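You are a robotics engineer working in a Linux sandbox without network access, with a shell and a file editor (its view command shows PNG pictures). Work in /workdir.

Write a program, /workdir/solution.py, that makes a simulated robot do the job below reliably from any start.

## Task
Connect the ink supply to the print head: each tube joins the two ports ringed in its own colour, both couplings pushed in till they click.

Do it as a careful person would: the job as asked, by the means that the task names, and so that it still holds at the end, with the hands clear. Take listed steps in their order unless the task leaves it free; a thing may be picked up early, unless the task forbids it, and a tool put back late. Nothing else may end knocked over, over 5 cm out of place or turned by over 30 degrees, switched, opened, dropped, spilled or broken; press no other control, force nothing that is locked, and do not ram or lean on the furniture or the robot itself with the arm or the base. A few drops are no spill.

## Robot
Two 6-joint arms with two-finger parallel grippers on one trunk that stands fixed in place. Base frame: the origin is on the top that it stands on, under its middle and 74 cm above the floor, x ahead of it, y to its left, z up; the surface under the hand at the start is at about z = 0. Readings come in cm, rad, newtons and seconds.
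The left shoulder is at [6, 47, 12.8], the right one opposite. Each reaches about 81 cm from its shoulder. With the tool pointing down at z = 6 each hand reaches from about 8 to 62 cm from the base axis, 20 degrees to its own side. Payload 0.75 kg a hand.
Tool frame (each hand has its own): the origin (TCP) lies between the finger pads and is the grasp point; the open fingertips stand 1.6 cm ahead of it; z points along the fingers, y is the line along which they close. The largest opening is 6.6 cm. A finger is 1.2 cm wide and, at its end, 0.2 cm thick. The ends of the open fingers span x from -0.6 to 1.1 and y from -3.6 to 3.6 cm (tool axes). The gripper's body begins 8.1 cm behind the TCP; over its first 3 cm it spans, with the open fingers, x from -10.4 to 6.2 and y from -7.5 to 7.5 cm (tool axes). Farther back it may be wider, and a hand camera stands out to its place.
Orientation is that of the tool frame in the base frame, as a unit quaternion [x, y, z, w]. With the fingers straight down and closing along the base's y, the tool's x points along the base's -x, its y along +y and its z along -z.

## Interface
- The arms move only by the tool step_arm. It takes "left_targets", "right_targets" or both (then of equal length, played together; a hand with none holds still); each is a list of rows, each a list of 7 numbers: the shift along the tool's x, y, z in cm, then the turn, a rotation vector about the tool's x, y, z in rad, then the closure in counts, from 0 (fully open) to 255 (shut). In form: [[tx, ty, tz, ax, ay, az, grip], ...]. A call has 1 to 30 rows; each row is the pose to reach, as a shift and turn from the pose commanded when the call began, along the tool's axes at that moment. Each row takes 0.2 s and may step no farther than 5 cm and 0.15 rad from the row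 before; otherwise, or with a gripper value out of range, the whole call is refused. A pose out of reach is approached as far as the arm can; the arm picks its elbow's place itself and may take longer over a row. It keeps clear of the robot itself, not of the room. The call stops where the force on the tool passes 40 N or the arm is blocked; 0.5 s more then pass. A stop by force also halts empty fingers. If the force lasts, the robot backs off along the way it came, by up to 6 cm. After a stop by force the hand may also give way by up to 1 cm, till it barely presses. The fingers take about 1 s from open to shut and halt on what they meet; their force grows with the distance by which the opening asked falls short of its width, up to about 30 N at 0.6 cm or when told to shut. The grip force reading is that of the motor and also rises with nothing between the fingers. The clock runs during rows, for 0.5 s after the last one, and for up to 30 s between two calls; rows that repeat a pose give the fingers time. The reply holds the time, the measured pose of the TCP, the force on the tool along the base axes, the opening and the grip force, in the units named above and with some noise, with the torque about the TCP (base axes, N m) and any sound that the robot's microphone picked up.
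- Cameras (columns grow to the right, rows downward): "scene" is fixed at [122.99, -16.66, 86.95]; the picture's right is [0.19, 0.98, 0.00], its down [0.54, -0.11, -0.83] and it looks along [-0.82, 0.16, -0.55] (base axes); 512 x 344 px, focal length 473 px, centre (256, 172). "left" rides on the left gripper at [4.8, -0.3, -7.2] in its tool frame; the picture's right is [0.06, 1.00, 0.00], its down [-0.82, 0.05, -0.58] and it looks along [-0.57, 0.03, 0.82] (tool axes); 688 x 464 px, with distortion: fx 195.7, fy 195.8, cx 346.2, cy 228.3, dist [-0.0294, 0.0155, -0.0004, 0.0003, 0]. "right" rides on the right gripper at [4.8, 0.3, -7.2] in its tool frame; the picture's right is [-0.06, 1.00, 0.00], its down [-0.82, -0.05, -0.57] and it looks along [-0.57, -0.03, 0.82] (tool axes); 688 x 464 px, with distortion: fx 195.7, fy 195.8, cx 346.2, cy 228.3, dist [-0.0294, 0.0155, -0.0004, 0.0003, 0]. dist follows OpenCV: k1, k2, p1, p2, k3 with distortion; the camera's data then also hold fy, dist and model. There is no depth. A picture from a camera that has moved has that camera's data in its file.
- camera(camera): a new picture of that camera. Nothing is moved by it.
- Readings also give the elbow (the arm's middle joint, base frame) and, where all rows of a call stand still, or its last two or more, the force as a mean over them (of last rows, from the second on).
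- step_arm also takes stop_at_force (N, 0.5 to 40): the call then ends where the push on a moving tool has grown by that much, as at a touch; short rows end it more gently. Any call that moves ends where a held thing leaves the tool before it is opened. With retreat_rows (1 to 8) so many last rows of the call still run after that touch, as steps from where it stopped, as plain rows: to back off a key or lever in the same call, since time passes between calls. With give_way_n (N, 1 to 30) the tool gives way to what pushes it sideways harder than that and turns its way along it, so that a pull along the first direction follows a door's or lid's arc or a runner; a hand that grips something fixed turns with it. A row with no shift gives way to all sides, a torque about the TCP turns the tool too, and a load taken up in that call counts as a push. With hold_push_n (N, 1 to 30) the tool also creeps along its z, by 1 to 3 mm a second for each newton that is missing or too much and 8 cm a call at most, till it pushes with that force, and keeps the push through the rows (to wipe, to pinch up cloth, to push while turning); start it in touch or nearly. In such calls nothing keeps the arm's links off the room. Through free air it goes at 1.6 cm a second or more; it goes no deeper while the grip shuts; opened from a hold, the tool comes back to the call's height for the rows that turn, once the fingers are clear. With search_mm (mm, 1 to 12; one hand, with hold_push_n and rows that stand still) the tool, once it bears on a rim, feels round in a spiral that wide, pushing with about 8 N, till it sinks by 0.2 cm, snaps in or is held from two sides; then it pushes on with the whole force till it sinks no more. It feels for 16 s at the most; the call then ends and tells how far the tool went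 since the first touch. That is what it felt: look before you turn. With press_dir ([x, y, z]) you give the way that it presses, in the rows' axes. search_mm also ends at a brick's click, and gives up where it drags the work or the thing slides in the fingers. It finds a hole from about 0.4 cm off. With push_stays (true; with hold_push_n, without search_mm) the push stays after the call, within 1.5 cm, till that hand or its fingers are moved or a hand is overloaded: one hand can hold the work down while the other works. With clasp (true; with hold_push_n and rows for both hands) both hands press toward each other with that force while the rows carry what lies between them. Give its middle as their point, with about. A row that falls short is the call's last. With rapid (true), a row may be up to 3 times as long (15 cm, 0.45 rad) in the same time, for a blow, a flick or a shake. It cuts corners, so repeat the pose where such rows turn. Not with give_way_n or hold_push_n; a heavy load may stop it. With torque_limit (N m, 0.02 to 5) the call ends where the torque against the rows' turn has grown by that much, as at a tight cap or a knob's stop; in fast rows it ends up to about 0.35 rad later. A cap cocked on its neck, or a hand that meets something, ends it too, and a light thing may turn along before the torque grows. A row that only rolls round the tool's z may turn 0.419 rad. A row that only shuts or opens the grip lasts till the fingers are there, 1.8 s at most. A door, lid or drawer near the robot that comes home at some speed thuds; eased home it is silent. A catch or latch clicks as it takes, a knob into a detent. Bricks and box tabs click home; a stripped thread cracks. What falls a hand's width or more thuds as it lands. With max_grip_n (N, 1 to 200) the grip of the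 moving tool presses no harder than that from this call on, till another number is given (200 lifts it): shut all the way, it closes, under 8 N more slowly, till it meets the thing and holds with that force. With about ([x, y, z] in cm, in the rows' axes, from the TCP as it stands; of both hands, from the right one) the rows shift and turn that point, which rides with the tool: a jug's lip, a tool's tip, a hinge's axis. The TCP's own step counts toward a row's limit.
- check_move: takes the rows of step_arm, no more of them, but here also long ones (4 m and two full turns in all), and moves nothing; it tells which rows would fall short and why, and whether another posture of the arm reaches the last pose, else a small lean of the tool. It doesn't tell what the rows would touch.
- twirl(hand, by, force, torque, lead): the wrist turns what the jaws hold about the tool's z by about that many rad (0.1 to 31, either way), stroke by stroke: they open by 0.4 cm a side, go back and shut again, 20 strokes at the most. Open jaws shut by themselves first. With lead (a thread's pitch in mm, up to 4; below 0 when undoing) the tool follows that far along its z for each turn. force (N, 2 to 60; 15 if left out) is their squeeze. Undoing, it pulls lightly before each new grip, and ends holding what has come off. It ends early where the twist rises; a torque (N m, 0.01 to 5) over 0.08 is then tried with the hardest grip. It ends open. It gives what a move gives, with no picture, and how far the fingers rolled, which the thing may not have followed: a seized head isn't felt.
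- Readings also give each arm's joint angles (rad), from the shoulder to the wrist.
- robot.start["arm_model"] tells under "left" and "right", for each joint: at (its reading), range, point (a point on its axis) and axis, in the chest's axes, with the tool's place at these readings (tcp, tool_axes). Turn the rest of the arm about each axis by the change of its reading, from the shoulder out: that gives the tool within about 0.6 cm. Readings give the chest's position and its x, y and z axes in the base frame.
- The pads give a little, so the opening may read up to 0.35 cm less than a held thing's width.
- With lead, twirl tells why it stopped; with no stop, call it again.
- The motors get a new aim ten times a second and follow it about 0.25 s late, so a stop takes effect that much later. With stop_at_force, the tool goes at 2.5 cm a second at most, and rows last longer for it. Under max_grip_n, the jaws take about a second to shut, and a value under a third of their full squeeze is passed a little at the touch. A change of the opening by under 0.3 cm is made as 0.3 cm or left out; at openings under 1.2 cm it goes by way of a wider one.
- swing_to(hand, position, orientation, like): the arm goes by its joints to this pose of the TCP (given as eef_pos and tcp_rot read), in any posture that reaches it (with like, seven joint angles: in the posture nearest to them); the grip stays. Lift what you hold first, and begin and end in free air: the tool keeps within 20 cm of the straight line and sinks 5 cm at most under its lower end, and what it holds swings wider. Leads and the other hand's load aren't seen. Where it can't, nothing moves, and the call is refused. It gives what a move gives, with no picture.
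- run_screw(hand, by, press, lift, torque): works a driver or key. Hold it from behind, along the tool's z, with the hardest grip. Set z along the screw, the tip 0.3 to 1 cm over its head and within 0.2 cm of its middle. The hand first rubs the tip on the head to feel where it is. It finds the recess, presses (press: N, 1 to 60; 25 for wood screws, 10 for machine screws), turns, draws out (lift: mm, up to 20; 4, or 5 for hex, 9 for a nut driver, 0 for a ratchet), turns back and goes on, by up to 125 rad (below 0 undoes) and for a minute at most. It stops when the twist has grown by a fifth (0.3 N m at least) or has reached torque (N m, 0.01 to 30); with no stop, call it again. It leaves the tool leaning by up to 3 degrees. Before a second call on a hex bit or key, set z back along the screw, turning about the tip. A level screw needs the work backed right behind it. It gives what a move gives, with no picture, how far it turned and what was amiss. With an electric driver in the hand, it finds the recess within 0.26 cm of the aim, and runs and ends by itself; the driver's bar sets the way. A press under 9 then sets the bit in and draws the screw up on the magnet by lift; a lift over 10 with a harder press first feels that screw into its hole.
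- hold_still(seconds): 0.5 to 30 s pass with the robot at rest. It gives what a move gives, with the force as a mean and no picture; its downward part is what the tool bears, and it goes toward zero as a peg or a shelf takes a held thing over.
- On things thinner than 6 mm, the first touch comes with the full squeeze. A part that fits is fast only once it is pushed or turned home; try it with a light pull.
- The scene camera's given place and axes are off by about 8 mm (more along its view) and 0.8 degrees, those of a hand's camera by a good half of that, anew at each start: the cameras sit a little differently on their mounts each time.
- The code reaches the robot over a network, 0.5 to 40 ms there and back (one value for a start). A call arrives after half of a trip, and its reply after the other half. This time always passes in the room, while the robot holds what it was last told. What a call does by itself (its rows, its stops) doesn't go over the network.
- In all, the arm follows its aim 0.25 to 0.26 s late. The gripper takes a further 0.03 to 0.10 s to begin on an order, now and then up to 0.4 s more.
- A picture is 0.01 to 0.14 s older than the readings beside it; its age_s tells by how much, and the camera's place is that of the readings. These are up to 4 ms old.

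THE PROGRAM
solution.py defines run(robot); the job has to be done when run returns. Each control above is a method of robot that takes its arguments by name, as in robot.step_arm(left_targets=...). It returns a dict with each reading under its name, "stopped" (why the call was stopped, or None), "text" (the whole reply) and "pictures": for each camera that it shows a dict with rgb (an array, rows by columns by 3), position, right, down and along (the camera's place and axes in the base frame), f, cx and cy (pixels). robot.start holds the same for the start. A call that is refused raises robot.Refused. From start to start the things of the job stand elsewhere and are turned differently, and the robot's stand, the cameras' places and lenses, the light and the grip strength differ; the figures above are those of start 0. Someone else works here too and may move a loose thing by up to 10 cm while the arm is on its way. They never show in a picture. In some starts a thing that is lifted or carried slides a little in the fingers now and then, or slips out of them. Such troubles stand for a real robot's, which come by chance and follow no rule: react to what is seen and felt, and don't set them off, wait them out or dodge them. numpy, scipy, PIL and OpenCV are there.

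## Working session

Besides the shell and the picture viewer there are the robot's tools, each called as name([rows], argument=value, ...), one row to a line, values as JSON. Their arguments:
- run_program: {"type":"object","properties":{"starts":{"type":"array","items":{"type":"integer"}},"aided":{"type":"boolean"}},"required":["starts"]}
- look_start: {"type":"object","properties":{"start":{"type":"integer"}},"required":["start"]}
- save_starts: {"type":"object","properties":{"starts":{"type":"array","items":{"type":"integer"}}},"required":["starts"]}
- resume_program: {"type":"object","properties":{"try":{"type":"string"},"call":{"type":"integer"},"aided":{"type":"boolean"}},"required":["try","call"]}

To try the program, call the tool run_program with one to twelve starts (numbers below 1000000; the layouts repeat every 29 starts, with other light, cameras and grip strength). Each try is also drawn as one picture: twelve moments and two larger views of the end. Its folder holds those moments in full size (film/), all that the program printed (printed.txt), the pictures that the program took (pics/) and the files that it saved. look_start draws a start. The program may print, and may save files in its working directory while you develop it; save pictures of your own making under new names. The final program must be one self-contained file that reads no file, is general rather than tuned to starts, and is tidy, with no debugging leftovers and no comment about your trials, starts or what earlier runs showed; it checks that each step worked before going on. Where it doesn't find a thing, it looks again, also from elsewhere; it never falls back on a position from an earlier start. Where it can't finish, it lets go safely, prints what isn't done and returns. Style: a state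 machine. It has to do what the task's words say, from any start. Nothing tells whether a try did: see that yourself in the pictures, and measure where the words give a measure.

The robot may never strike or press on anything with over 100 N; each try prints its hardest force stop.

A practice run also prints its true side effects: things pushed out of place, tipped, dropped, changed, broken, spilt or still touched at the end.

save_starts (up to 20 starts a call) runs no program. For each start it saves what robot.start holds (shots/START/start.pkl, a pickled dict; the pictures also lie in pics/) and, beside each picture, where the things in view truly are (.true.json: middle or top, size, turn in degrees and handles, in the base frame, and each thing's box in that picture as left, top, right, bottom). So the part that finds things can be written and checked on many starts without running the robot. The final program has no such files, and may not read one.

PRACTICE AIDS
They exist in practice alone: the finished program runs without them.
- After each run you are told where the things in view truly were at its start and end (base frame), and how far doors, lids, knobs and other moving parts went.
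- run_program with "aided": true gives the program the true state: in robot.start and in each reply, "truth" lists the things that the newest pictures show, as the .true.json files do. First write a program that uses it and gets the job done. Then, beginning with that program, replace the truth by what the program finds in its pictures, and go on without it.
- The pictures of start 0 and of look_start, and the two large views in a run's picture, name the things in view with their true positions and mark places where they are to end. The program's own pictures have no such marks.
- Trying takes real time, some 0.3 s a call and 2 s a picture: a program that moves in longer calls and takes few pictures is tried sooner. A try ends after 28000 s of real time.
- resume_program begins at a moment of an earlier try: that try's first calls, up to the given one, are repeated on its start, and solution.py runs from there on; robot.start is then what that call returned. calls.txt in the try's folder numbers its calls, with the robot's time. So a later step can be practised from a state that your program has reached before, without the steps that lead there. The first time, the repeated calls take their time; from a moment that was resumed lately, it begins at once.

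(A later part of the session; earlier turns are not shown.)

```bash
cd /workdir; ls; ls dev runs; cat dev/kin.py; cat dev/vis.py; cat dev/base2.py
```

```text
dev
pics
runs
shots
solution.py
start0
v
dev:
am11.py
an1.py
an2.py
an3.py
an4.py
an5.py
base.py
base2.py
e1.py
e2.py
e3.py
e4.py
e5.py
kin.py
mont.py
scn.py
scn2.py
tri.py
vis.py

runs:
003_start11
004_start11
004_start28
005_start11
006_start11
007_start11
008_start11
009_start11
010_start11
011_start11
012_start11
import numpy as np
from scipy.spatial.transform import Rotation as Rot
J=[0,1,3,4,5,6]
class Kin:
    def __init__(s,m,chest=(0,0,12.8)):
        s.q0=np.array(m['at'])[J]; s.pt=np.array(m['point'])[J]+chest; s.ax=np.array(m['axis'])[J]
        s.ax/=np.linalg.norm(s.ax,axis=1,keepdims=True)
        s.rng=np.array(m['range'])[J]; s.p0=np.array(m['tcp'])+chest; s.R0=Rot.from_matrix(np.array(m['tool_axes']).T).as_matrix()
    def fk(s,q,jac=False):
        R=np.eye(3);t=np.zeros(3);A=[];P=[]
        for i in range(6):
            A.append(R@s.ax[i]);P.append(R@s.pt[i]+t)
            Ri=Rot.from_rotvec(s.ax[i]*(q[i]-s.q0[i])).as_matrix()
            t=R@(s.pt[i]-Ri@s.pt[i])+t;R=R@Ri
        p=R@s.p0+t;R=R@s.R0
        if jac:
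            A=np.array(A);P=np.array(P)
            return p,R,np.vstack([np.cross(A,p-P).T,A.T])
        return p,R
    def ik(s,p,R,q):
        q=np.array(q,float)
        for _ in range(30):
            p1,R1,Jm=s.fk(q,True); e=np.r_[p-p1,Rot.from_matrix(R@R1.T).as_rotvec()]
            dq=np.linalg.lstsq(Jm,e,rcond=None)[0]; q+=dq*min(1,.4/max(1e-9,abs(dq).max()))
            if abs(dq).max()<1e-6:break
        return q
import numpy as np, cv2
from scipy.spatial.transform import Rotation as Rot
from scipy.optimize import least_squares
from scipy import ndimage as ndi
class Cam:
    def __init__(s,p,pos=None,R=None):
        s.p=p; s.pos=np.array(p['position'],float) if pos is None else pos
        s.R=Rot.from_matrix(np.column_stack([p['right'],p['down'],p['along']])).as_matrix() if R is None else R
        s.f=np.array([p['f'],p.get('fy',p['f'])]); s.c=np.array([p['cx'],p['cy']]); s.k=np.array(p.get('dist',np.zeros(5)),float)
    def moved(s,v): return Cam(s.p,s.pos+v[:3],Rot.from_rotvec(v[3:6]).as_matrix()@s.R)
    def proj(s,X):
        d=(X-s.pos)@s.R; z=np.maximum(d[...,2],1e-3); x=d[...,0]/z;y=d[...,1]/z
        r2=np.minimum(x*x+y*y,6); k=s.k; g=1+r2*(k[0]+r2*(k[1]+r2*k[4]))
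        return np.stack([x*g+2*k[2]*x*y+k[3]*(r2+2*x*x),y*g+k[2]*(r2+2*y*y)+2*k[3]*x*y],-1)*s.f+s.c
    def ray(s,uv):
        t=(np.asarray(uv,float)-s.c)/s.f; n=t.copy(); k=s.k
        for _ in range(12):
            x,y=n[...,0],n[...,1];r2=x*x+y*y;g=1+r2*(k[0]+r2*(k[1]+r2*k[4]))
            n=(t-np.stack([2*k[2]*x*y+k[3]*(r2+2*x*x),k[2]*(r2+2*y*y)+2*k[3]*x*y],-1))/g[...,None]
        return np.concatenate([n,np.ones_like(n[...,:1])],-1)@s.R.T
def sample(img,uv):
    sh=uv.shape[:-1]; u=uv.reshape(-1,2)
    o=np.stack([ndi.map_coordinates(img[...,c],[u[:,1],u[:,0]],order=1,mode='nearest') for c in range(img.shape[2])],-1)
    return o.reshape(*sh,-1)
def chroma(rgb):
    f=rgb.astype(np.float32)+8; n=f/f.sum(-1,keepdims=True); r,g,b=n[...,0],n[...,1],n[...,2]
    return {'blue':np.minimum(b-r-.10,b-g+.02)*1.0,'pink':np.minimum(r-g-.14,b-g-.01),'yellow':np.minimum(g-b-.19,r-b-.19),'green':np.minimum(g-r-.08,g-b-.08)}
def discs(rgb):
    out=[]
    for c,f in chroma(cv2.GaussianBlur(rgb,(0,0),.6)).items():
        m=ndi.binary_fill_holes(f>0).astype(np.uint8)
        for k in cv2.findContours(m,cv2.RETR_EXTERNAL,cv2.CHAIN_APPROX_NONE)[0]:
            a=cv2.contourArea(k)
            if a<50 or len(k)<12: continue
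            e=cv2.fitEllipse(k); ea=np.pi*e[1][0]*e[1][1]/4
            if abs(a/ea-1)<.05 and min(e[1])>5: out.append((c,np.array(e[0]),e[1]))
    return out
ROWS={'right':(['black','blue','pink','yellow','white','green'],-27.78,4.5),'left':(['pink','black','white','blue','green','yellow'],5.47,3.8)}
def outline(cam,img,P,rad,reach):
    th=np.linspace(0,2*np.pi,40,endpoint=False); e=np.stack([0*th,np.cos(th),np.sin(th)],-1)
    X=P[:,None]+rad*e; u=cam.proj(X); t=cam.proj(P[:,None]+rad*np.roll(e,-1,0))-cam.proj(P[:,None]+rad*np.roll(e,1,0))
    n=np.stack([t[...,1],-t[...,0]],-1); n/=np.linalg.norm(n,axis=-1,keepdims=True)
    n*=np.sign(((u-cam.proj(P)[:,None])*n).sum(-1))[...,None]
    s=np.arange(-reach,reach+.01,.25); prof=sample(img,u[:,:,None]+s[:,None]*n[:,:,None])
    cin=np.median(sample(img,cam.proj(P[:,None]+.65*rad*e)),1); cout=np.median(sample(img,cam.proj(P[:,None]+1.25*rad*e)),1)
    d=cin-cout; dn=np.linalg.norm(d,axis=-1); a=((prof-cout[:,None,None])*d[:,None,None]).sum(-1)/dn[:,None,None]**2
    k=4
    ok=(abs(a[...,:k].mean(-1)-1)<.3)&(abs(a[...,-k:].mean(-1))<.3)&(dn[:,None]>45)
    H,W=img.shape[:2]; ok&=(u[...,0]>5)&(u[...,0]<W-5)&(u[...,1]>5)&(u[...,1]<H-5)
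    cr=np.argmax(a<.5,-1).clip(1); a1=np.take_along_axis(a,cr[...,None],-1)[...,0];a0=np.take_along_axis(a,cr[...,None]-1,-1)[...,0]
    off=s[cr-1]+.25*(a0-.5)/np.maximum(a0-a1,1e-3)
    i,j=np.nonzero(ok)
    return i,e[j],(u+off[...,None]*n)[ok],n[ok]
import time,pickle
D=np.radians
LO=np.array([-3,-21,-6,-5,-7,-5])*1e-3; HI=np.array([3,7,14,5,7,5])*1e-3
def tool_rot(heading, tilt, roll=0.):
    h=np.array([np.cos(heading),np.sin(heading),0.]); u=np.array([0,0,1.])
    x=h*np.cos(tilt)+u*np.sin(tilt); z=h*np.sin(tilt)-u*np.cos(tilt)
    return Rot.from_rotvec(h*roll).as_matrix()@np.column_stack([x,np.cross(z,x),z])
class Rig:
    def __init__(s,robot,off):
        s.r=robot; s.last=robot.start; s.grip={'left':0,'right':0}; s.log=[]; s.off=off
        s.K={h:Kin(robot.start['arm_model'][h]) for h in s.grip}
        s.qc={h:s.q(h) for h in s.grip}
    def q(s,h):
        return s.K[h].ik(np.array(s.last[h+'_eef_pos']),Rot.from_quat(s.last[h+'_tcp_rot']).as_matrix(),np.array(s.last[h+'_joint angles'])[J])
    def pose(s,h): return s.K[h].fk(s.q(h)+s.off[h])
    def call(s,h,rows,**kw):
        t=time.time()
        s.last=s.r.step_arm(**{h+'_targets':rows},**kw); s.rt=time.time()-t
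    def show(s,h,tag,p=None):
        p1,R1=s.pose(h);L=s.last
        extra=[l for l in L['text'].split('\n') if not l.startswith(('left','right','time','chest'))]
        print(tag,h[0],p1.round(2),'' if p is None else (p1-p).round(2),L['stopped'] or '','F',L[h+'_contact_force'],'op',L[h+'_opening'],L[h+'_grip_force'],'t',L['time'],'rt %.1f'%s.rt,extra)
    def go(s,h,p,R,step=3.0,hold=0,sync=False,**kw):
        K=s.K[h];q=s.q(h);qt=K.ik(np.array(p,float),R,q+s.off[h])-s.off[h]
        dq=qt-q; e=s.qc[h]-q
        if sync: e=np.clip(e,LO,HI)
        qn=qt+np.where(abs(dq)<.0007,e,np.where(dq>0,HI,LO))
        p0,R0=K.fk(q+e);p1,R1=K.fk(qn)
        d=R0.T@(p1-p0); w=Rot.from_matrix(R0.T@R1).as_rotvec()
        n=int(max(1,np.ceil(np.linalg.norm(d)/step),np.ceil(np.linalg.norm(w)/.12)))
        rows=[list(d*k/n)+list(w*k/n)+[s.grip[h]] for k in range(1,n+1)];rows+=rows[-1:]*hold
        s.call(h,rows,**kw); s.qc[h]=qn; s.show(h,'go',p)
    def still(s,h,n=1,**kw):
        s.call(h,[[0]*6+[s.grip[h]]]*n,**kw); s.show(h,'still')
    def shot(s,c,name=''):
        r=s.r.camera(camera=c)
        p=r['pictures'][c]
        s.log.append(dict(name=name,cam=c,pic=p,truth=r.get('truth'),read={k:v for k,v in s.last.items() if k!='pictures'}))
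        if name:
            for t in r.get('truth',[]):
                if t['name']==name+' coupling': print('  truth',t['centre'],t['yaw'],t['tilt'],t['foot_top_z'])
        return p
    def save(s):
        pickle.dump((s.log,None,s.r.start['arm_model']),open('log.pkl','wb'))
def look_rot(cam_pos,target,up=(0,0,1)):
    a=np.array(target,float)-cam_pos;a/=np.linalg.norm(a);r=np.cross(a,up);r/=np.linalg.norm(r);d=np.cross(a,r)
    R=np.column_stack([-.82*d-.572*a,r,-.572*d+.82*a]);R=Rot.from_matrix(R).as_matrix()
    return np.array(cam_pos)-R@[4.8,0,-7.2],R
def jgo(g,h,qn,n=None,hold=0,tag='j',**kw):
    K=g.K[h];p0,R0=K.fk(g.qc[h])
    rows=[];n=n or int(max(1,np.ceil(abs(qn-g.qc[h]).max()/.05)))
    for k in range(1,n+1):
        p1,R1=K.fk(g.qc[h]+(qn-g.qc[h])*k/n)
        rows.append(list(R0.T@(p1-p0))+list(Rot.from_matrix(R0.T@R1).as_rotvec())+[g.grip[h]])
    g.call(h,rows+rows[-1:]*hold,**kw);g.qc[h]=qn.copy()
    if g.last['stopped']: g.qc[h]=g.q(h)
    g.log.append(dict(h=h,qc=g.qc[h].copy(),q=g.q(h),read={k:v for k,v in g.last.items() if k not in('pictures','truth')}))
    if tag:g.show(h,tag)
```

```bash
cd /workdir; cat dev/e3.py; echo ------; cat dev/e5.py; echo -----; cat dev/an3.py; echo ----; cat dev/mont.py
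```

```text
def run(robot):
    g=Rig(robot,{'left':D([-1.97,-.94,.22,3.15,1.8,-2.79]),'right':D([.42,.1,-.05,-1.81,.65,-.55])})
    h='left';R=tool_rot(D(90),D(35));c=np.array([30.8,30.9,0])
    g.grip[h]=110
    g.go(h,c+[0,-.7,12],R);g.shot(h,'pink')
    g.go(h,c+[0,-.7,4],R);g.shot(h)
    g.go(h,c+[0,-.7,2.2],R);g.shot(h)
    g.go(h,c+[0,-.7,1.7],R);g.go(h,c+[0,-.7,1.4],R);g.shot(h)
    g.grip[h]=255;g.still(h);g.shot(h,'pink')
    g.go(h,c+[0,-.7,8],R);g.shot(h,'pink')
    R=tool_rot(D(180),D(35))
    g.go(h,[28,12,8],R);g.shot(h,'pink')
    g.go('right',[26,-12,8],tool_rot(D(90),D(60)));g.shot('right')
    g.go('right',[28,-8,4],tool_rot(D(90),D(25)));g.shot('right')
    g.go('right',[22,-12,12],tool_rot(D(90),D(50)))
    g.go(h,[15.9+2.9+2,5.47,5.2],R);g.go(h,[15.9+2.9+2,5.47,5.2],R);g.shot(h,'pink');g.shot('right');g.shot('scene')
    g.save()
------
def tr(g,col,near):
    T=g.r.camera(camera='scene')['truth']
    c=min([t for t in T if t['name']==col+' coupling'],key=lambda t:np.linalg.norm(np.array(t['centre'])-near))
    k=np.array([t for t in T if t['name']==col+' ink tube'][0]['corners']);k=k[np.linalg.norm(k-c['centre'],axis=1).argmin()]
    print('    T',c['centre'],c['tilt'],k)
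def run(robot):
    g=Rig(robot,{'left':D([-1.97,-.94,.22,3.15,1.8,-2.79]),'right':D([.42,.1,-.05,-1.81,.65,-.55])})
    h='left';g.grip[h]=255;q0=g.q(h);K=g.K[h]
    KP=np.array([43,265,227,78,37,10.4])
    p,R,Jm=K.fk(q0+g.off[h],True);tip=np.array([-2.6,0,-1.4])
    Jt=(Jm[:3]+np.cross(Jm[3:].T,tip).T)/100
    tr(g,'pink',p)
    for F,pi,ya in ((0,-1,-4),(12,-1,-4),(12,0,-4),(12,1,-4),(12,2,-4),(12,3,-4),(12,4,-4)):
        dR=Rot.from_rotvec(D([0,pi,ya])).as_matrix()
        q=K.ik(p+tip-dR@tip,dR@R,q0+g.off[h])-g.off[h]
        jgo(g,h,q+Jt.T@[-F,0,0]/KP,hold=3,tag='F%d %d %d'%(F,pi,ya))
        print('   rot',np.degrees(Rot.from_matrix(g.pose(h)[1]@R.T).as_rotvec()).round(1),g.last.get('left_mean force'))
        tr(g,'pink',p)
        if g.last['stopped'] or g.pose(h)[0][0]<18.05:break
    print({k:v for k,v in g.last.items() if not k.startswith(('left','right','truth','text'))})
    q=g.q(h)
    for F in (0,-3,-6,-9,-12,-15):
        jgo(g,h,q+Jt.T@[-F,0,0]/KP,hold=2,tag='pull%d'%F)
        if g.pose(h)[0][0]>18.1:break
    g.shot(h,'pink')
    g.save()
-----
import pickle,sys
sys.path.insert(0,'dev')
from kin import *
from vis import *
np.set_printoptions(precision=2,suppress=True,linewidth=200)
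for run in sys.argv[1:]:
  L,M,am=pickle.load(open(run+'/log.pkl','rb'))
  E=pickle.load(open(run+'/edges.pkl','rb'))
  for h in('left','right'):
    K=Kin(am[h]);Es=[e for e in E if e['h']==h]
    Q=np.array([np.array(e['l']['read'][h+'_joint angles'])[J] for e in Es]);qm=Q.mean(0)
    pre=[]
    for e,q in zip(Es,Q):
        p,R,Jm=K.fk(q,True); rd=e['l']['read']
        Rt=Rot.from_quat(rd[h+'_tcp_rot']).as_matrix();pt=np.array(rd[h+'_eef_pos'])
        tg=Jm[2]+np.cross(Jm[3:].T,-R[:,2]*12)[:,2]
        Jm2=Jm.copy();Jm2[:3]/=100
        pre.append((Cam(e['l']['pic']),pt,Rt,Jm,q-qm,tg/30,Jm2.T@np.r_[rd[h+'_contact_force'],rd[h+'_wrist_torque']]))
    def cam(v,k,mode):
        c,pt,Rt,Jm,dq,tg,tau=pre[k]
        d=v[:6].copy()
        if mode==1:d+=v[14:20]*dq
        if mode==2:d+=v[14:20]*tg
        if mode==3:d+=v[14:20]*tau/3
        t=Jm@d;dR=Rot.from_rotvec(t[3:]).as_matrix()
        pos=pt+t[:3]+dR@(c.pos-pt+Rt@v[6:9])
        return Cam(c.p,pos,dR@Rot.from_rotvec(Rt@v[9:12]).as_matrix()@c.R)
    for mode in(0,1,2,3):
        def f(v):
            return np.concatenate([((cam(v,k,mode).proj(e['P'][e['i']]+v[12]*e['e'])-e['u'])*e['n']).sum(-1)+v[13] for k,e in enumerate(Es)])
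        v=np.zeros(20);v[12]=1.45
        r=least_squares(lambda v:np.r_[f(v)/3,v[:6]/.04,v[6:9]/.4,v[9:12]/.008,v[14:]/.03],v)
        v=r.x
        ds=np.array([np.r_[cam(v,k,mode).pos-pre[k][0].moved(e['v']).pos,np.degrees(Rot.from_matrix(cam(v,k,mode).R@pre[k][0].moved(e['v']).R.T).as_rotvec())] for k,e in enumerate(Es)])
        print(run[-2:],h,mode,'rms %.2f'%f(v).std(),'dq',np.degrees(v[:6]),'mount',v[6:9],np.degrees(v[9:12]),v[12:14],np.degrees(v[14:]) if mode else '','res',ds.std(0))
----
import sys
from PIL import Image, ImageDraw
def mont(files,out,cols=3,scale=1.0,crop=None):
    ims=[Image.open(f).convert('RGB') for f in files]
    if crop: ims=[m.crop(crop) for m in ims]
    ims=[m.resize((int(m.width*scale),int(m.height*scale)),Image.BICUBIC) for m in ims]
    w=max(m.width for m in ims);h=max(m.height for m in ims)
    W=Image.new('RGB',(w*cols,h*((len(ims)+cols-1)//cols)))
    for i,m in enumerate(ims):
        ImageDraw.Draw(m).text((3,3),files[i].split('/')[-1],fill=(255,255,0))
        W.paste(m,(w*(i%cols),h*(i//cols)))
    W.save(out)
if __name__=='__main__':
    crop=None if sys.argv[3]=='-' else tuple(map(int,sys.argv[3].split(',')))
    mont(sys.argv[4:],'/workdir/v/m.png',int(sys.argv[1]),float(sys.argv[2]),crop)
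```

```bash
cd /workdir; ls shots/0 shots/0/pics; python3 dev/mont.py 2 1 - shots/0/pics/000_left.png shots/0/pics/000_right.png shots/0/pics/000_scene.png shots/12/pics/000_scene.png; cat dev/e2.py; cat dev/an2.py; python3 -c "
import json
d=json.load(open('shots/0/pics/000_scene.true.json'))
print(type(d), list(d)[:5] if isinstance(d,dict) else len(d))
T=d if isinstance(d,list) else d.get('things',d)
for t in T[:30]: print(str(t)[:400])
"
```

```text
shots/0:
pics
start.pkl

shots/0/pics:
000_left.json
000_left.png
000_left.true.json
000_right.json
000_right.png
000_right.true.json
000_scene.json
000_scene.png
000_scene.true.json
def run(robot):
    g=Rig(robot); rng=np.random.default_rng(1)
    for h,sg in (('left',1),('right',-1)):
        g.go(h,[30,20*sg,20],tool_rot(D(180),D(35)))
    for h,sg in (('left',1),('right',-1)):
        for k in range(14):
            p=[rng.uniform(24,34),sg*rng.uniform(8,27),rng.uniform(6,16)]
            hd=180+rng.uniform(-25,25) if k<9 else 180-sg*rng.uniform(30,70)
            g.go(h,p,tool_rot(D(hd),D(rng.uniform(28,45)),D(rng.uniform(-8,8))),hold=1,quiet=True)
            g.shot(h)
        p=np.array([22,sg*15,6.]);R=tool_rot(D(180),D(35))
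        g.go(h,p+[4,0,4],R,quiet=True);g.go(h,p,R,quiet=True);g.shot(h)
        for ax in range(3):
            for d in [.3]*4+[-.3]*8+[.3]*4:
                p[ax]+=d; g.go(h,p,R,quiet=(h=='right'))
            g.shot(h)
        g.go(h,[30,25*sg,20],R)
    g.save()
import pickle,sys
sys.path.insert(0,'dev')
from kin import *
from vis import *
np.set_printoptions(precision=2,suppress=True,linewidth=200)
run=sys.argv[1]
L,M,am=pickle.load(open(run+'/log.pkl','rb'))
res=[]
for l in L:
    h=l['cam'];cam=Cam(l['pic']);names,y0,pt=ROWS[h]
    P=np.array([[15.9,y0+pt*i,4.2] for i in range(6)])
    ds=discs(l['pic']['rgb']);U=cam.proj(P);m=[]
    for i,n in enumerate(names):
        c=[(np.linalg.norm(d[1]-U[i]),tuple(d[1])) for d in ds if d[0]==n]
        if c and min(c)[0]<35:m.append((i,min(c)[1]))
    if len(m)<3: print('few');continue
    I=[a for a,b in m];V=np.array([b for a,b in m])
    r=least_squares(lambda v:np.r_[(cam.moved(v).proj(P[I])-V).ravel()/1.5,v[:3]/.7,v[3:]/.06],np.zeros(6),loss='soft_l1')
    v=np.r_[r.x,1.4,0];img=l['pic']['rgb'].astype(np.float32)
    for reach in(4,3,2.5):
        i,e,u,n=outline(cam.moved(v),img,P,v[6],reach)
        r=least_squares(lambda v:np.r_[(((cam.moved(v).proj(P[i]+v[6]*e)-u)*n).sum(-1)+v[7])/.25,v[:3]/1.5,v[3:6]/.1,v[7]/.01],v,loss='soft_l1');v=r.x
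    cov=np.linalg.inv(r.jac.T@r.jac)
    c=cam.moved(v);Rt=Rot.from_quat(l['read'][h+'_tcp_rot']).as_matrix()
    tcp=np.array(l['read'][h+'_eef_pos']);dR=Rot.from_rotvec(v[3:6]).as_matrix()
    print(h[0],len(i),'rms %.2f'%(np.median(abs(r.fun))*.25),'dcam',v[:3],'drot',np.degrees(v[3:6]),'tool',np.degrees(Rt.T@v[3:6]),'dtcp',c.pos+dR@(tcp-cam.pos)-tcp,'rad %.3f'%v[6],'sd',np.degrees(np.sqrt(np.diag(cov))[3:6]))
    res.append(dict(h=h,l=l,P=P,i=i,e=e,u=u,n=n,v=v))
pickle.dump(res,open(run+'/edges.pkl','wb'))
<class 'dict'> ['time_s', 'things']
{'name': 'yellow ink tube', 'centre': [38.9, 15.7, 0.3], 'corners': [[41.4, -8.4, 0.7], [41.4, -8.4, 0.7], [36.2, 39.8, 0.7], [36.2, 39.8, 0.7]], 'top_z': 0.7, 'box': [227, 250, 402, 291]}
{'name': 'yellow coupling', 'centre': [41.6, -10.4, 0.7], 'size': [1.4, 1.4, 4.4], 'yaw': -171.0, 'tilt': 90, 'foot_top_z': [0.0, 1.4], 'box': [210, 288, 228, 296]}
{'name': 'yellow coupling', 'centre': [36.0, 41.8, 0.7], 'size': [1.4, 1.4, 4.4], 'yaw': 5.0, 'tilt': 90, 'foot_top_z': [0.0, 1.4], 'box': [401, 245, 416, 252]}
{'name': 'black ink tube', 'centre': [38.6, -7.7, 0.3], 'corners': [[38.2, -31.9, 0.7], [40.4, 16.3, 0.8], [40.4, 16.3, 0.8], [38.2, -31.9, 0.7]], 'top_z': 0.8, 'box': [129, 272, 323, 295]}
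{'name': 'black coupling', 'centre': [38.2, -33.9, 0.7], 'size': [1.4, 1.4, 4.4], 'yaw': -1.0, 'tilt': 90, 'foot_top_z': [0.0, 1.4], 'box': [110, 291, 129, 299]}
{'name': 'black coupling', 'centre': [41.0, 18.3, 0.8], 'size': [1.4, 1.4, 4.4], 'yaw': 143.0, 'tilt': 88, 'foot_top_z': [-0.1, 1.6], 'box': [323, 270, 340, 277]}
{'name': 'green ink tube', 'centre': [32.7, 10.5, 0.3], 'corners': [[35.7, -13.5, 0.7], [35.7, -13.5, 0.7], [29.4, 34.5, 0.7], [29.4, 34.5, 0.7]], 'top_z': 0.7, 'box': [204, 236, 373, 277]}
{'name': 'green coupling', 'centre': [36.0, -15.5, 0.7], 'size': [1.4, 1.4, 4.4], 'yaw': -173.0, 'tilt': 90, 'foot_top_z': [0.0, 1.4], 'box': [187, 274, 204, 282]}
{'name': 'green coupling', 'centre': [29.2, 36.6, 0.7], 'size': [1.4, 1.4, 4.4], 'yaw': -172.0, 'tilt': 90, 'foot_top_z': [0.0, 1.4], 'box': [373, 232, 387, 238]}
{'name': 'pink ink tube', 'centre': [25.6, -4.9, 0.4], 'corners': [[33.0, -27.2, 0.7], [33.0, -27.2, 0.7], [19.8, 17.3, 0.7], [19.8, 17.3, 0.7]], 'top_z': 0.7, 'box': [148, 221, 304, 277]}
{'name': 'pink coupling', 'centre': [33.1, -29.3, 0.7], 'size': [1.4, 1.4, 4.4], 'yaw': -177.0, 'tilt': 90, 'foot_top_z': [-0.1, 1.5], 'box': [131, 274, 148, 281]}
{'name': 'pink coupling', 'centre': [20.4, 19.2, 0.7], 'size': [1.4, 1.4, 4.4], 'yaw': -19.0, 'tilt': 90, 'foot_top_z': [-0.1, 1.5], 'box': [304, 220, 319, 225]}
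{'name': 'white ink tube', 'centre': [29.4, 9.7, 0.4], 'corners': [[25.4, -13.1, 0.8], [25.4, -13.1, 0.8], [25.6, 33.1, 0.7], [25.6, 33.1, 0.7]], 'top_z': 0.8, 'box': [201, 228, 363, 260]}
{'name': 'white coupling', 'centre': [24.2, -14.8, 0.8], 'size': [1.4, 1.4, 4.4], 'yaw': 108.0, 'tilt': 87, 'foot_top_z': [-0.1, 1.6], 'box': [187, 243, 201, 250]}
{'name': 'white coupling', 'centre': [25.0, 35.1, 0.7], 'size': [1.4, 1.4, 4.4], 'yaw': 16.0, 'tilt': 90, 'foot_top_z': [0.0, 1.4], 'box': [362, 223, 375, 230]}
{'name': 'blue ink tube', 'centre': [23.6, -7.0, 0.3], 'corners': [[26.2, -31.0, 0.7], [26.2, -31.0, 0.7], [17.8, 16.4, 0.9], [17.8, 16.4, 0.9]], 'top_z': 0.9, 'box': [133, 218, 299, 260]}
```

View /workdir/v/m.png

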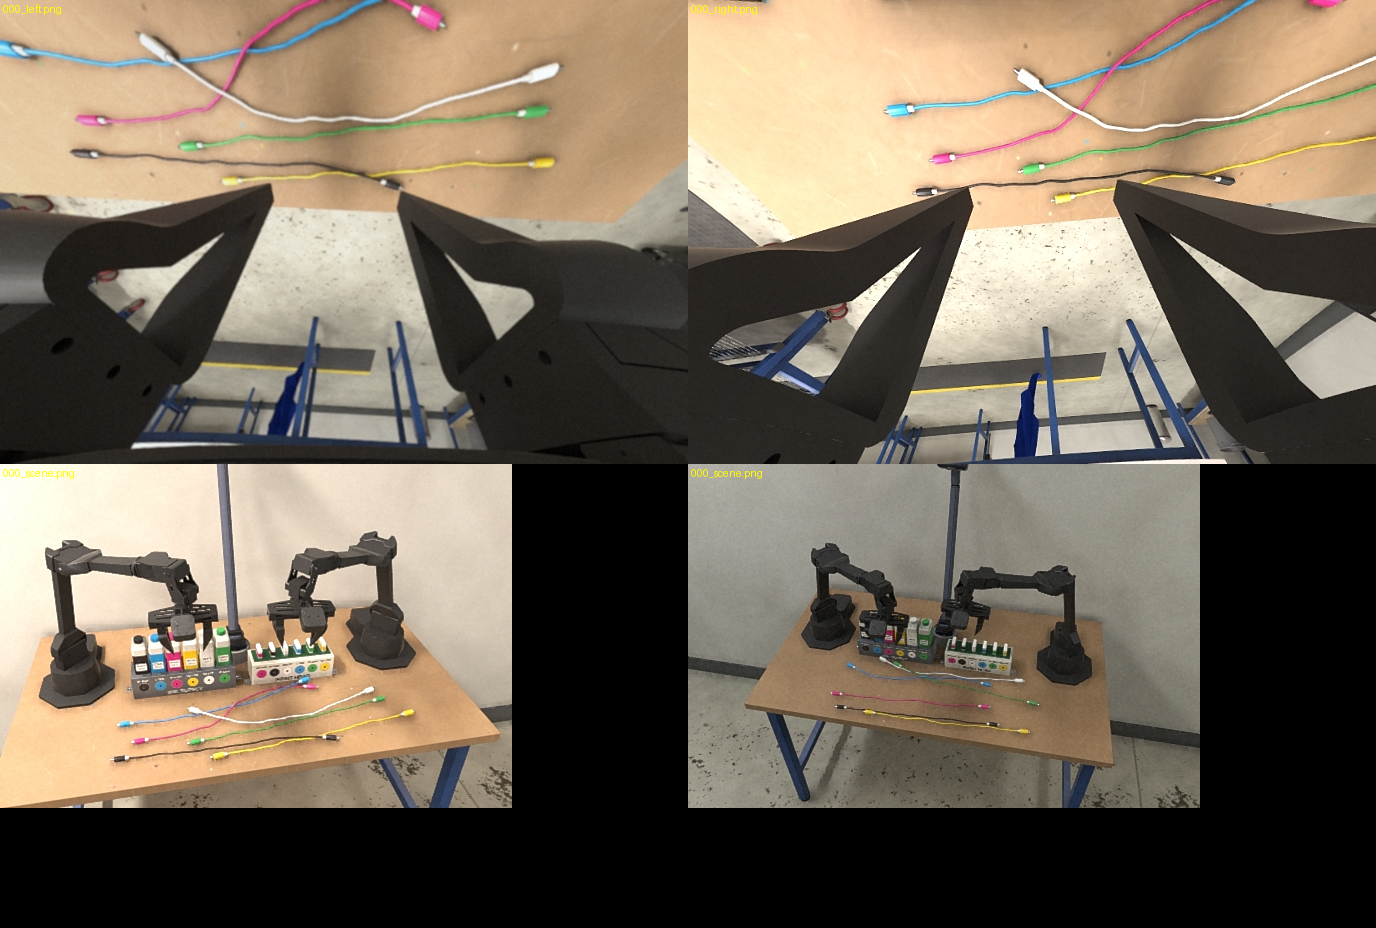

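```bash
cd /workdir; cat > dev/lay.py <<'E'
import json,numpy as np
for s in range(29):
    T={}
    for c in('scene','left','right'):
        for t in json.load(open(f'shots/{s}/pics/000_{c}.true.json'))['things']:
            T[t['name']+str(t['centre'])]=t
    out=[]
    for t in T.values():
        if t['name'].endswith('ink tube'):
            col=t['name'].split()[0]
            E=sorted({tuple(k) for k in t['corners']},key=lambda k:k[1])
            for e in (E[0],E[-1]):
                cs=[c for c in T.values() if c['name']==col+' coupling' and np.linalg.norm(np.array(c['centre'])-e)<3]
                if cs:
                    c=np.array(cs[0]['centre']);d=c-e
                    if c[0]<24.5: out.append('%s(%.1f,%.0f,h%.0f)'%(col[:3],c[0],c[1],np.degrees(np.arctan2(d[1],d[0]))))
                elif e[0]<24.5: out.append('%s[%.1f,%.0f]'%(col[:3],e[0],e[1]))
    print(s,' '.join(out))
E
python3 dev/lay.py; ls runs/005_start11/pics; python3 -c "
import pickle,numpy as np
s=pickle.load(open('shots/0/start.pkl','rb'));print(s['arm_model']['left']);print([k for k in s]);print({k:v for k,v in s['pictures']['left'].items() if k!='rgb'})"
```

```text
0 pin(20.4,19,h72) whi(24.2,-15,h-125) blu[17.8,16]
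1 pin(17.1,19,h98) whi(24.1,-21,h-123) whi(19.1,26,h133) blu[17.8,-17]
2 pin(17.5,17,h113) whi(23.9,-16,h-106) whi(24.0,36,h93) blu[20.9,-24] blu[23.1,25]
3 whi(22.2,34,h98) blu[21.6,19]
4 blu[21.5,18]
5 
6 gre(21.2,-13,h-90) gre(21.7,40,h90) blu[23.8,20]
7 whi(21.6,-9,h-87) whi(21.5,43,h90) blu[21.6,-18] blu[24.1,30]
8 blu[21.3,-20] blu[23.8,28]
9 gre(18.0,-14,h-117) gre(24.1,37,h95) blu[20.9,25]
10 bla(20.6,12,h135) whi(17.3,-20,h-123) blu[22.4,-29]
11 whi(22.5,-15,h-87) whi(19.9,37,h93)
12 gre(18.6,-15,h-115) whi(17.2,-21,h-113) whi(18.2,31,h95) blu[23.5,-30] blu[21.9,18]
13 pin(19.2,-18,h-93) pin(22.0,35,h87) whi(20.1,-27,h-101)
14 whi(20.7,-17,h-87) whi(19.2,35,h93)
15 pin(16.9,-22,h-93) whi(21.6,36,h76) blu[18.8,-27] blu[24.1,21]
16 pin(22.3,14,h93) blu[22.1,34]
17 pin(22.4,17,h90) whi(20.4,-17,h-85) whi(15.7,35,h96) blu[23.7,24]
18 pin(18.8,20,h95) blu[24.3,-12]
19 whi(19.4,-15,h-90) whi(19.7,38,h90)
20 gre(17.6,-17,h-112) blu[19.8,-29]
21 blu[23.4,-28] blu[22.8,20]
22 whi(23.6,-18,h-71) whi(20.3,34,h93) blu[20.2,-31] blu[24.0,18]
23 whi(23.6,-19,h-104) whi(22.6,33,h87) blu[22.0,-13]
24 blu[20.7,-33] blu[18.6,16]
25 pin(21.6,14,h90) whi(21.9,36,h96) blu[24.0,-29] blu[23.8,19]
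26 blu[21.3,-24]
27 whi(18.6,-14,h-107) blu[18.8,29]
28 blu[21.9,-18]
000_left.json
000_left.png
000_right.json
000_right.png
000_scene.json
000_scene.png
002_left.json
002_left.png
004_left.json
004_left.png
007_left.json
007_left.png
010_left.json
010_left.png
012_left.json
012_left.png
014_left.json
014_left.png
017_left.json
017_left.png
019_right.json
019_right.png
022_right.json
022_right.png
026_left.json
026_left.png
027_right.json
027_right.png
028_scene.json
028_scene.png
{'at': [0.92293, 0.4009, 0.0, 0.91525, 0.00017, 1.84324, 0.91595], 'range': [[-3.05433, 3.05433], [-1.81514, 1.22173], [0.0, 0.0], [0.03491, 3.10669], [-3.05433, 3.05433], [-1.8326, 2.19911], [-3.05433, 3.05433]], 'point': [[6.0, 47.0, -4.8], [6.0, 47.0, 0.0], [6.0, 47.0, 0.0], [16.38, 33.29, 25.3], [28.06, 17.86, 30.34], [33.9, 10.14, 32.86], [33.78, 10.29, 22.38]], 'axis': [[0.0, 0.0, -1.0], [0.7974, 0.6035, 0.0], [0.0, 0.0, 0.0], [0.7974, 0.6035, 0.0], [-0.584, 0.7717, -0.2519], [0.7974, 0.6034, -0.0002], [0.0109, -0.0141, 0.9998]], 'slides': [False, False, False, False, False, False, False], 'tcp': [33.69, 10.42, 12.88], 'tool_axes': [[-0.9999, 0.0061, 0.0102], [0.0063, 0.9999, 0.014], [-0.0101, 0.0141, -0.9999]]}
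['stopped', 'text', 'time', 'left_eef_pos', 'left_tcp_rot', 'left_contact_force', 'left_wrist_torque', 'left_opening', 'left_grip_force', 'left_joint angles', 'left_elbow', 'right_eef_pos', 'right_tcp_rot', 'right_contact_force', 'right_wrist_torque', 'right_opening', 'right_grip_force', 'right_joint angles', 'right_elbow', 'chest position', 'chest axes', 'pictures', 'arm_model']
{'position': array([28.99,  9.98, 32.92]), 'right': array([-0.0532,  0.9985,  0.0147]), 'down': array([0.8221, 0.0355, 0.5683]), 'along': array([ 0.5669,  0.0423, -0.8227]), 'f': 195.7, 'cx': 346.2, 'cy': 228.3, 'fy': 195.8, 'dist': array([-0.0294,  0.0155, -0.0004,  0.0003,  0.    ]), 'model': 'radial', 'age_s': 0.097}
```

```bash
cd /workdir; P=runs/005_start11/pics; python3 dev/mont.py 2 1 - $P/019_right.png $P/022_right.png $P/027_right.png $P/026_left.png
```

```text
(no output)
```

View /workdir/v/m.png

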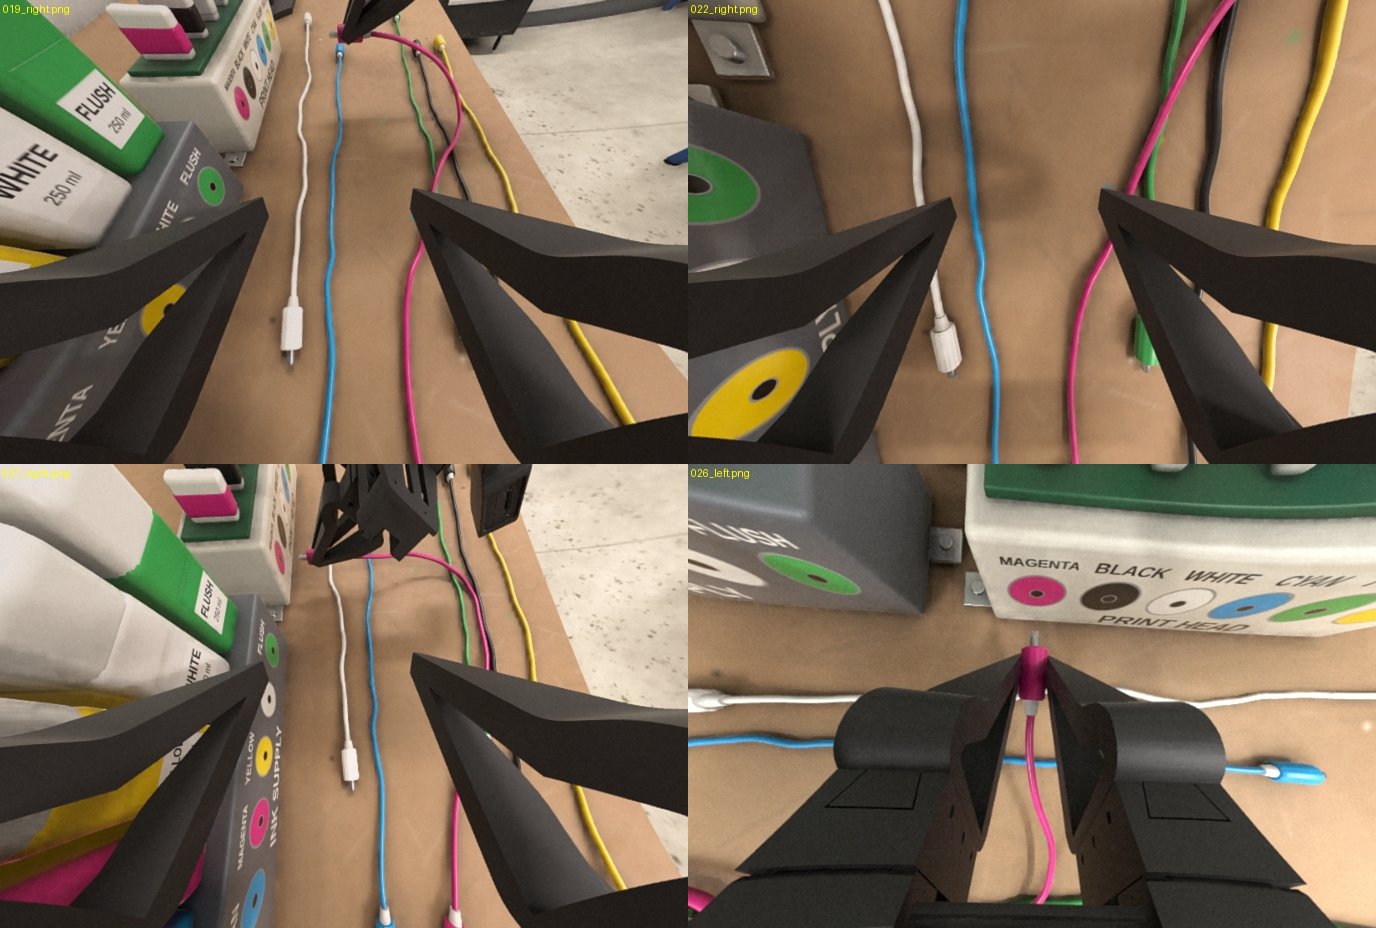

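```bash
cd /workdir; P=runs/005_start11/pics; ls runs/00[6-9]_start11/pics runs/01*/pics | grep -c png; ls runs/008_start11/pics runs/012_start11/pics | grep png; python3 dev/mont.py 3 3 270,100,420,280 $P/010_left.png $P/012_left.png $P/017_left.png $P/026_left.png $(ls runs/008_start11/pics/*left.png | tail -1) $(ls runs/012_start11/pics/*left.png | tail -1); cat runs/012_start11/printed.txt | cut -c1-220 | tail -32
```

```text
63
030_scene.png
035_left.png
038_left.png
041_left.png
046_left.png
049_left.png
052_left.png
057_left.png
060_left.png
066_left.png
072_left.png
075_left.png
080_left.png
083_left.png
040_left.png
041_scene.png
043_scene.png
045_scene.png
047_scene.png
049_scene.png
051_scene.png
053_scene.png
055_scene.png
058_left.png
    T [17.7, 5.6, 4.1] 86 [19.8  5.8  4.2]
F0 -1 -4 l [18.3   5.45  5.52]   F [-3.7, 8.9, -1.7] op 1.26 33.2 t 42.9 rt 2.5 []
   rot [-0.  -0.9 -3.6] [-5.7, 10.0, -1.45]
    T [17.7, 5.5, 4.2] 85 [19.8  5.5  4.3]
F12 -1 -4 l [18.25  5.34  5.58]   F [16.8, -4.1, -6.0] op 1.26 32.9 t 44.7 rt 3.2 []
   rot [ 0.7 -1.1 -3.4] [17.45, -3.32, -6.33]
    T [17.7, 5.5, 4.2] 85 [19.8  5.5  4.4]
F12 0 -4 l [18.22  5.34  5.6 ]   F [15.7, -0.6, -7.7] op 1.23 32.8 t 46.0 rt 2.3 []
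   rot [ 0.8 -1.  -3.6] [15.6, -0.19, -7.39]
    T [17.7, 5.5, 4.2] 84 [19.8  5.5  4.4]
F12 1 -4 l [18.15  5.29  5.63]   F [16.2, -0.2, -4.0] op 1.23 33.0 t 47.4 rt 2.4 []
   rot [ 1.1 -0.1 -4.2] [15.82, -0.59, -4.74]
    T [17.7, 5.5, 4.2] 83 [19.7  5.5  4.5]
F12 2 -4 l [18.12  5.3   5.63]   F [15.1, -0.1, -4.9] op 1.23 33.0 t 48.7 rt 2.5 []
   rot [ 0.8  1.  -4.2] [15.43, 0.19, -4.49]
    T [17.7, 5.5, 4.3] 83 [19.7  5.5  4.5]
F12 3 -4 l [18.08  5.28  5.62]   F [18.0, -2.4, -3.4] op 1.23 33.4 t 50.0 rt 2.6 []
   rot [ 1.   2.2 -4.6] [16.12, -1.49, -4.03]
    T [17.7, 5.5, 4.3] 82 [19.7  5.5  4.5]
F12 4 -4 l [18.06  5.29  5.6 ]   F [14.2, 1.1, -2.4] op 1.23 32.9 t 51.4 rt 1.9 []
   rot [ 0.8  3.3 -4.8] [14.68, 1.28, -2.38]
    T [17.7, 5.5, 4.3] 83 [19.7  5.5  4.5]
{'stopped': None, 'time': 51.4, 'chest position': [-0.02, 0.02, 12.79], 'chest axes': [[1.0, 0.0, 0.0], [0.0, 1.0, 0.0], [0.0, 0.0, 1.0]], 'pictures': {}}
pull0 l [18.1   5.35  5.61]   F [-8.0, 14.1, -0.6] op 1.23 32.9 t 52.9 rt 3.2 []
pull-3 l [19.5   5.53  5.72]   F [-4.9, 10.0, 2.0] op 1.23 32.6 t 54.0 rt 2.1 []
  truth [29.6, -28.2, 0.7] 167.0 90 [0.0, 1.4]
  truth [19.1, 5.6, 4.3] -153.0 82 [3.3, 5.4]
```

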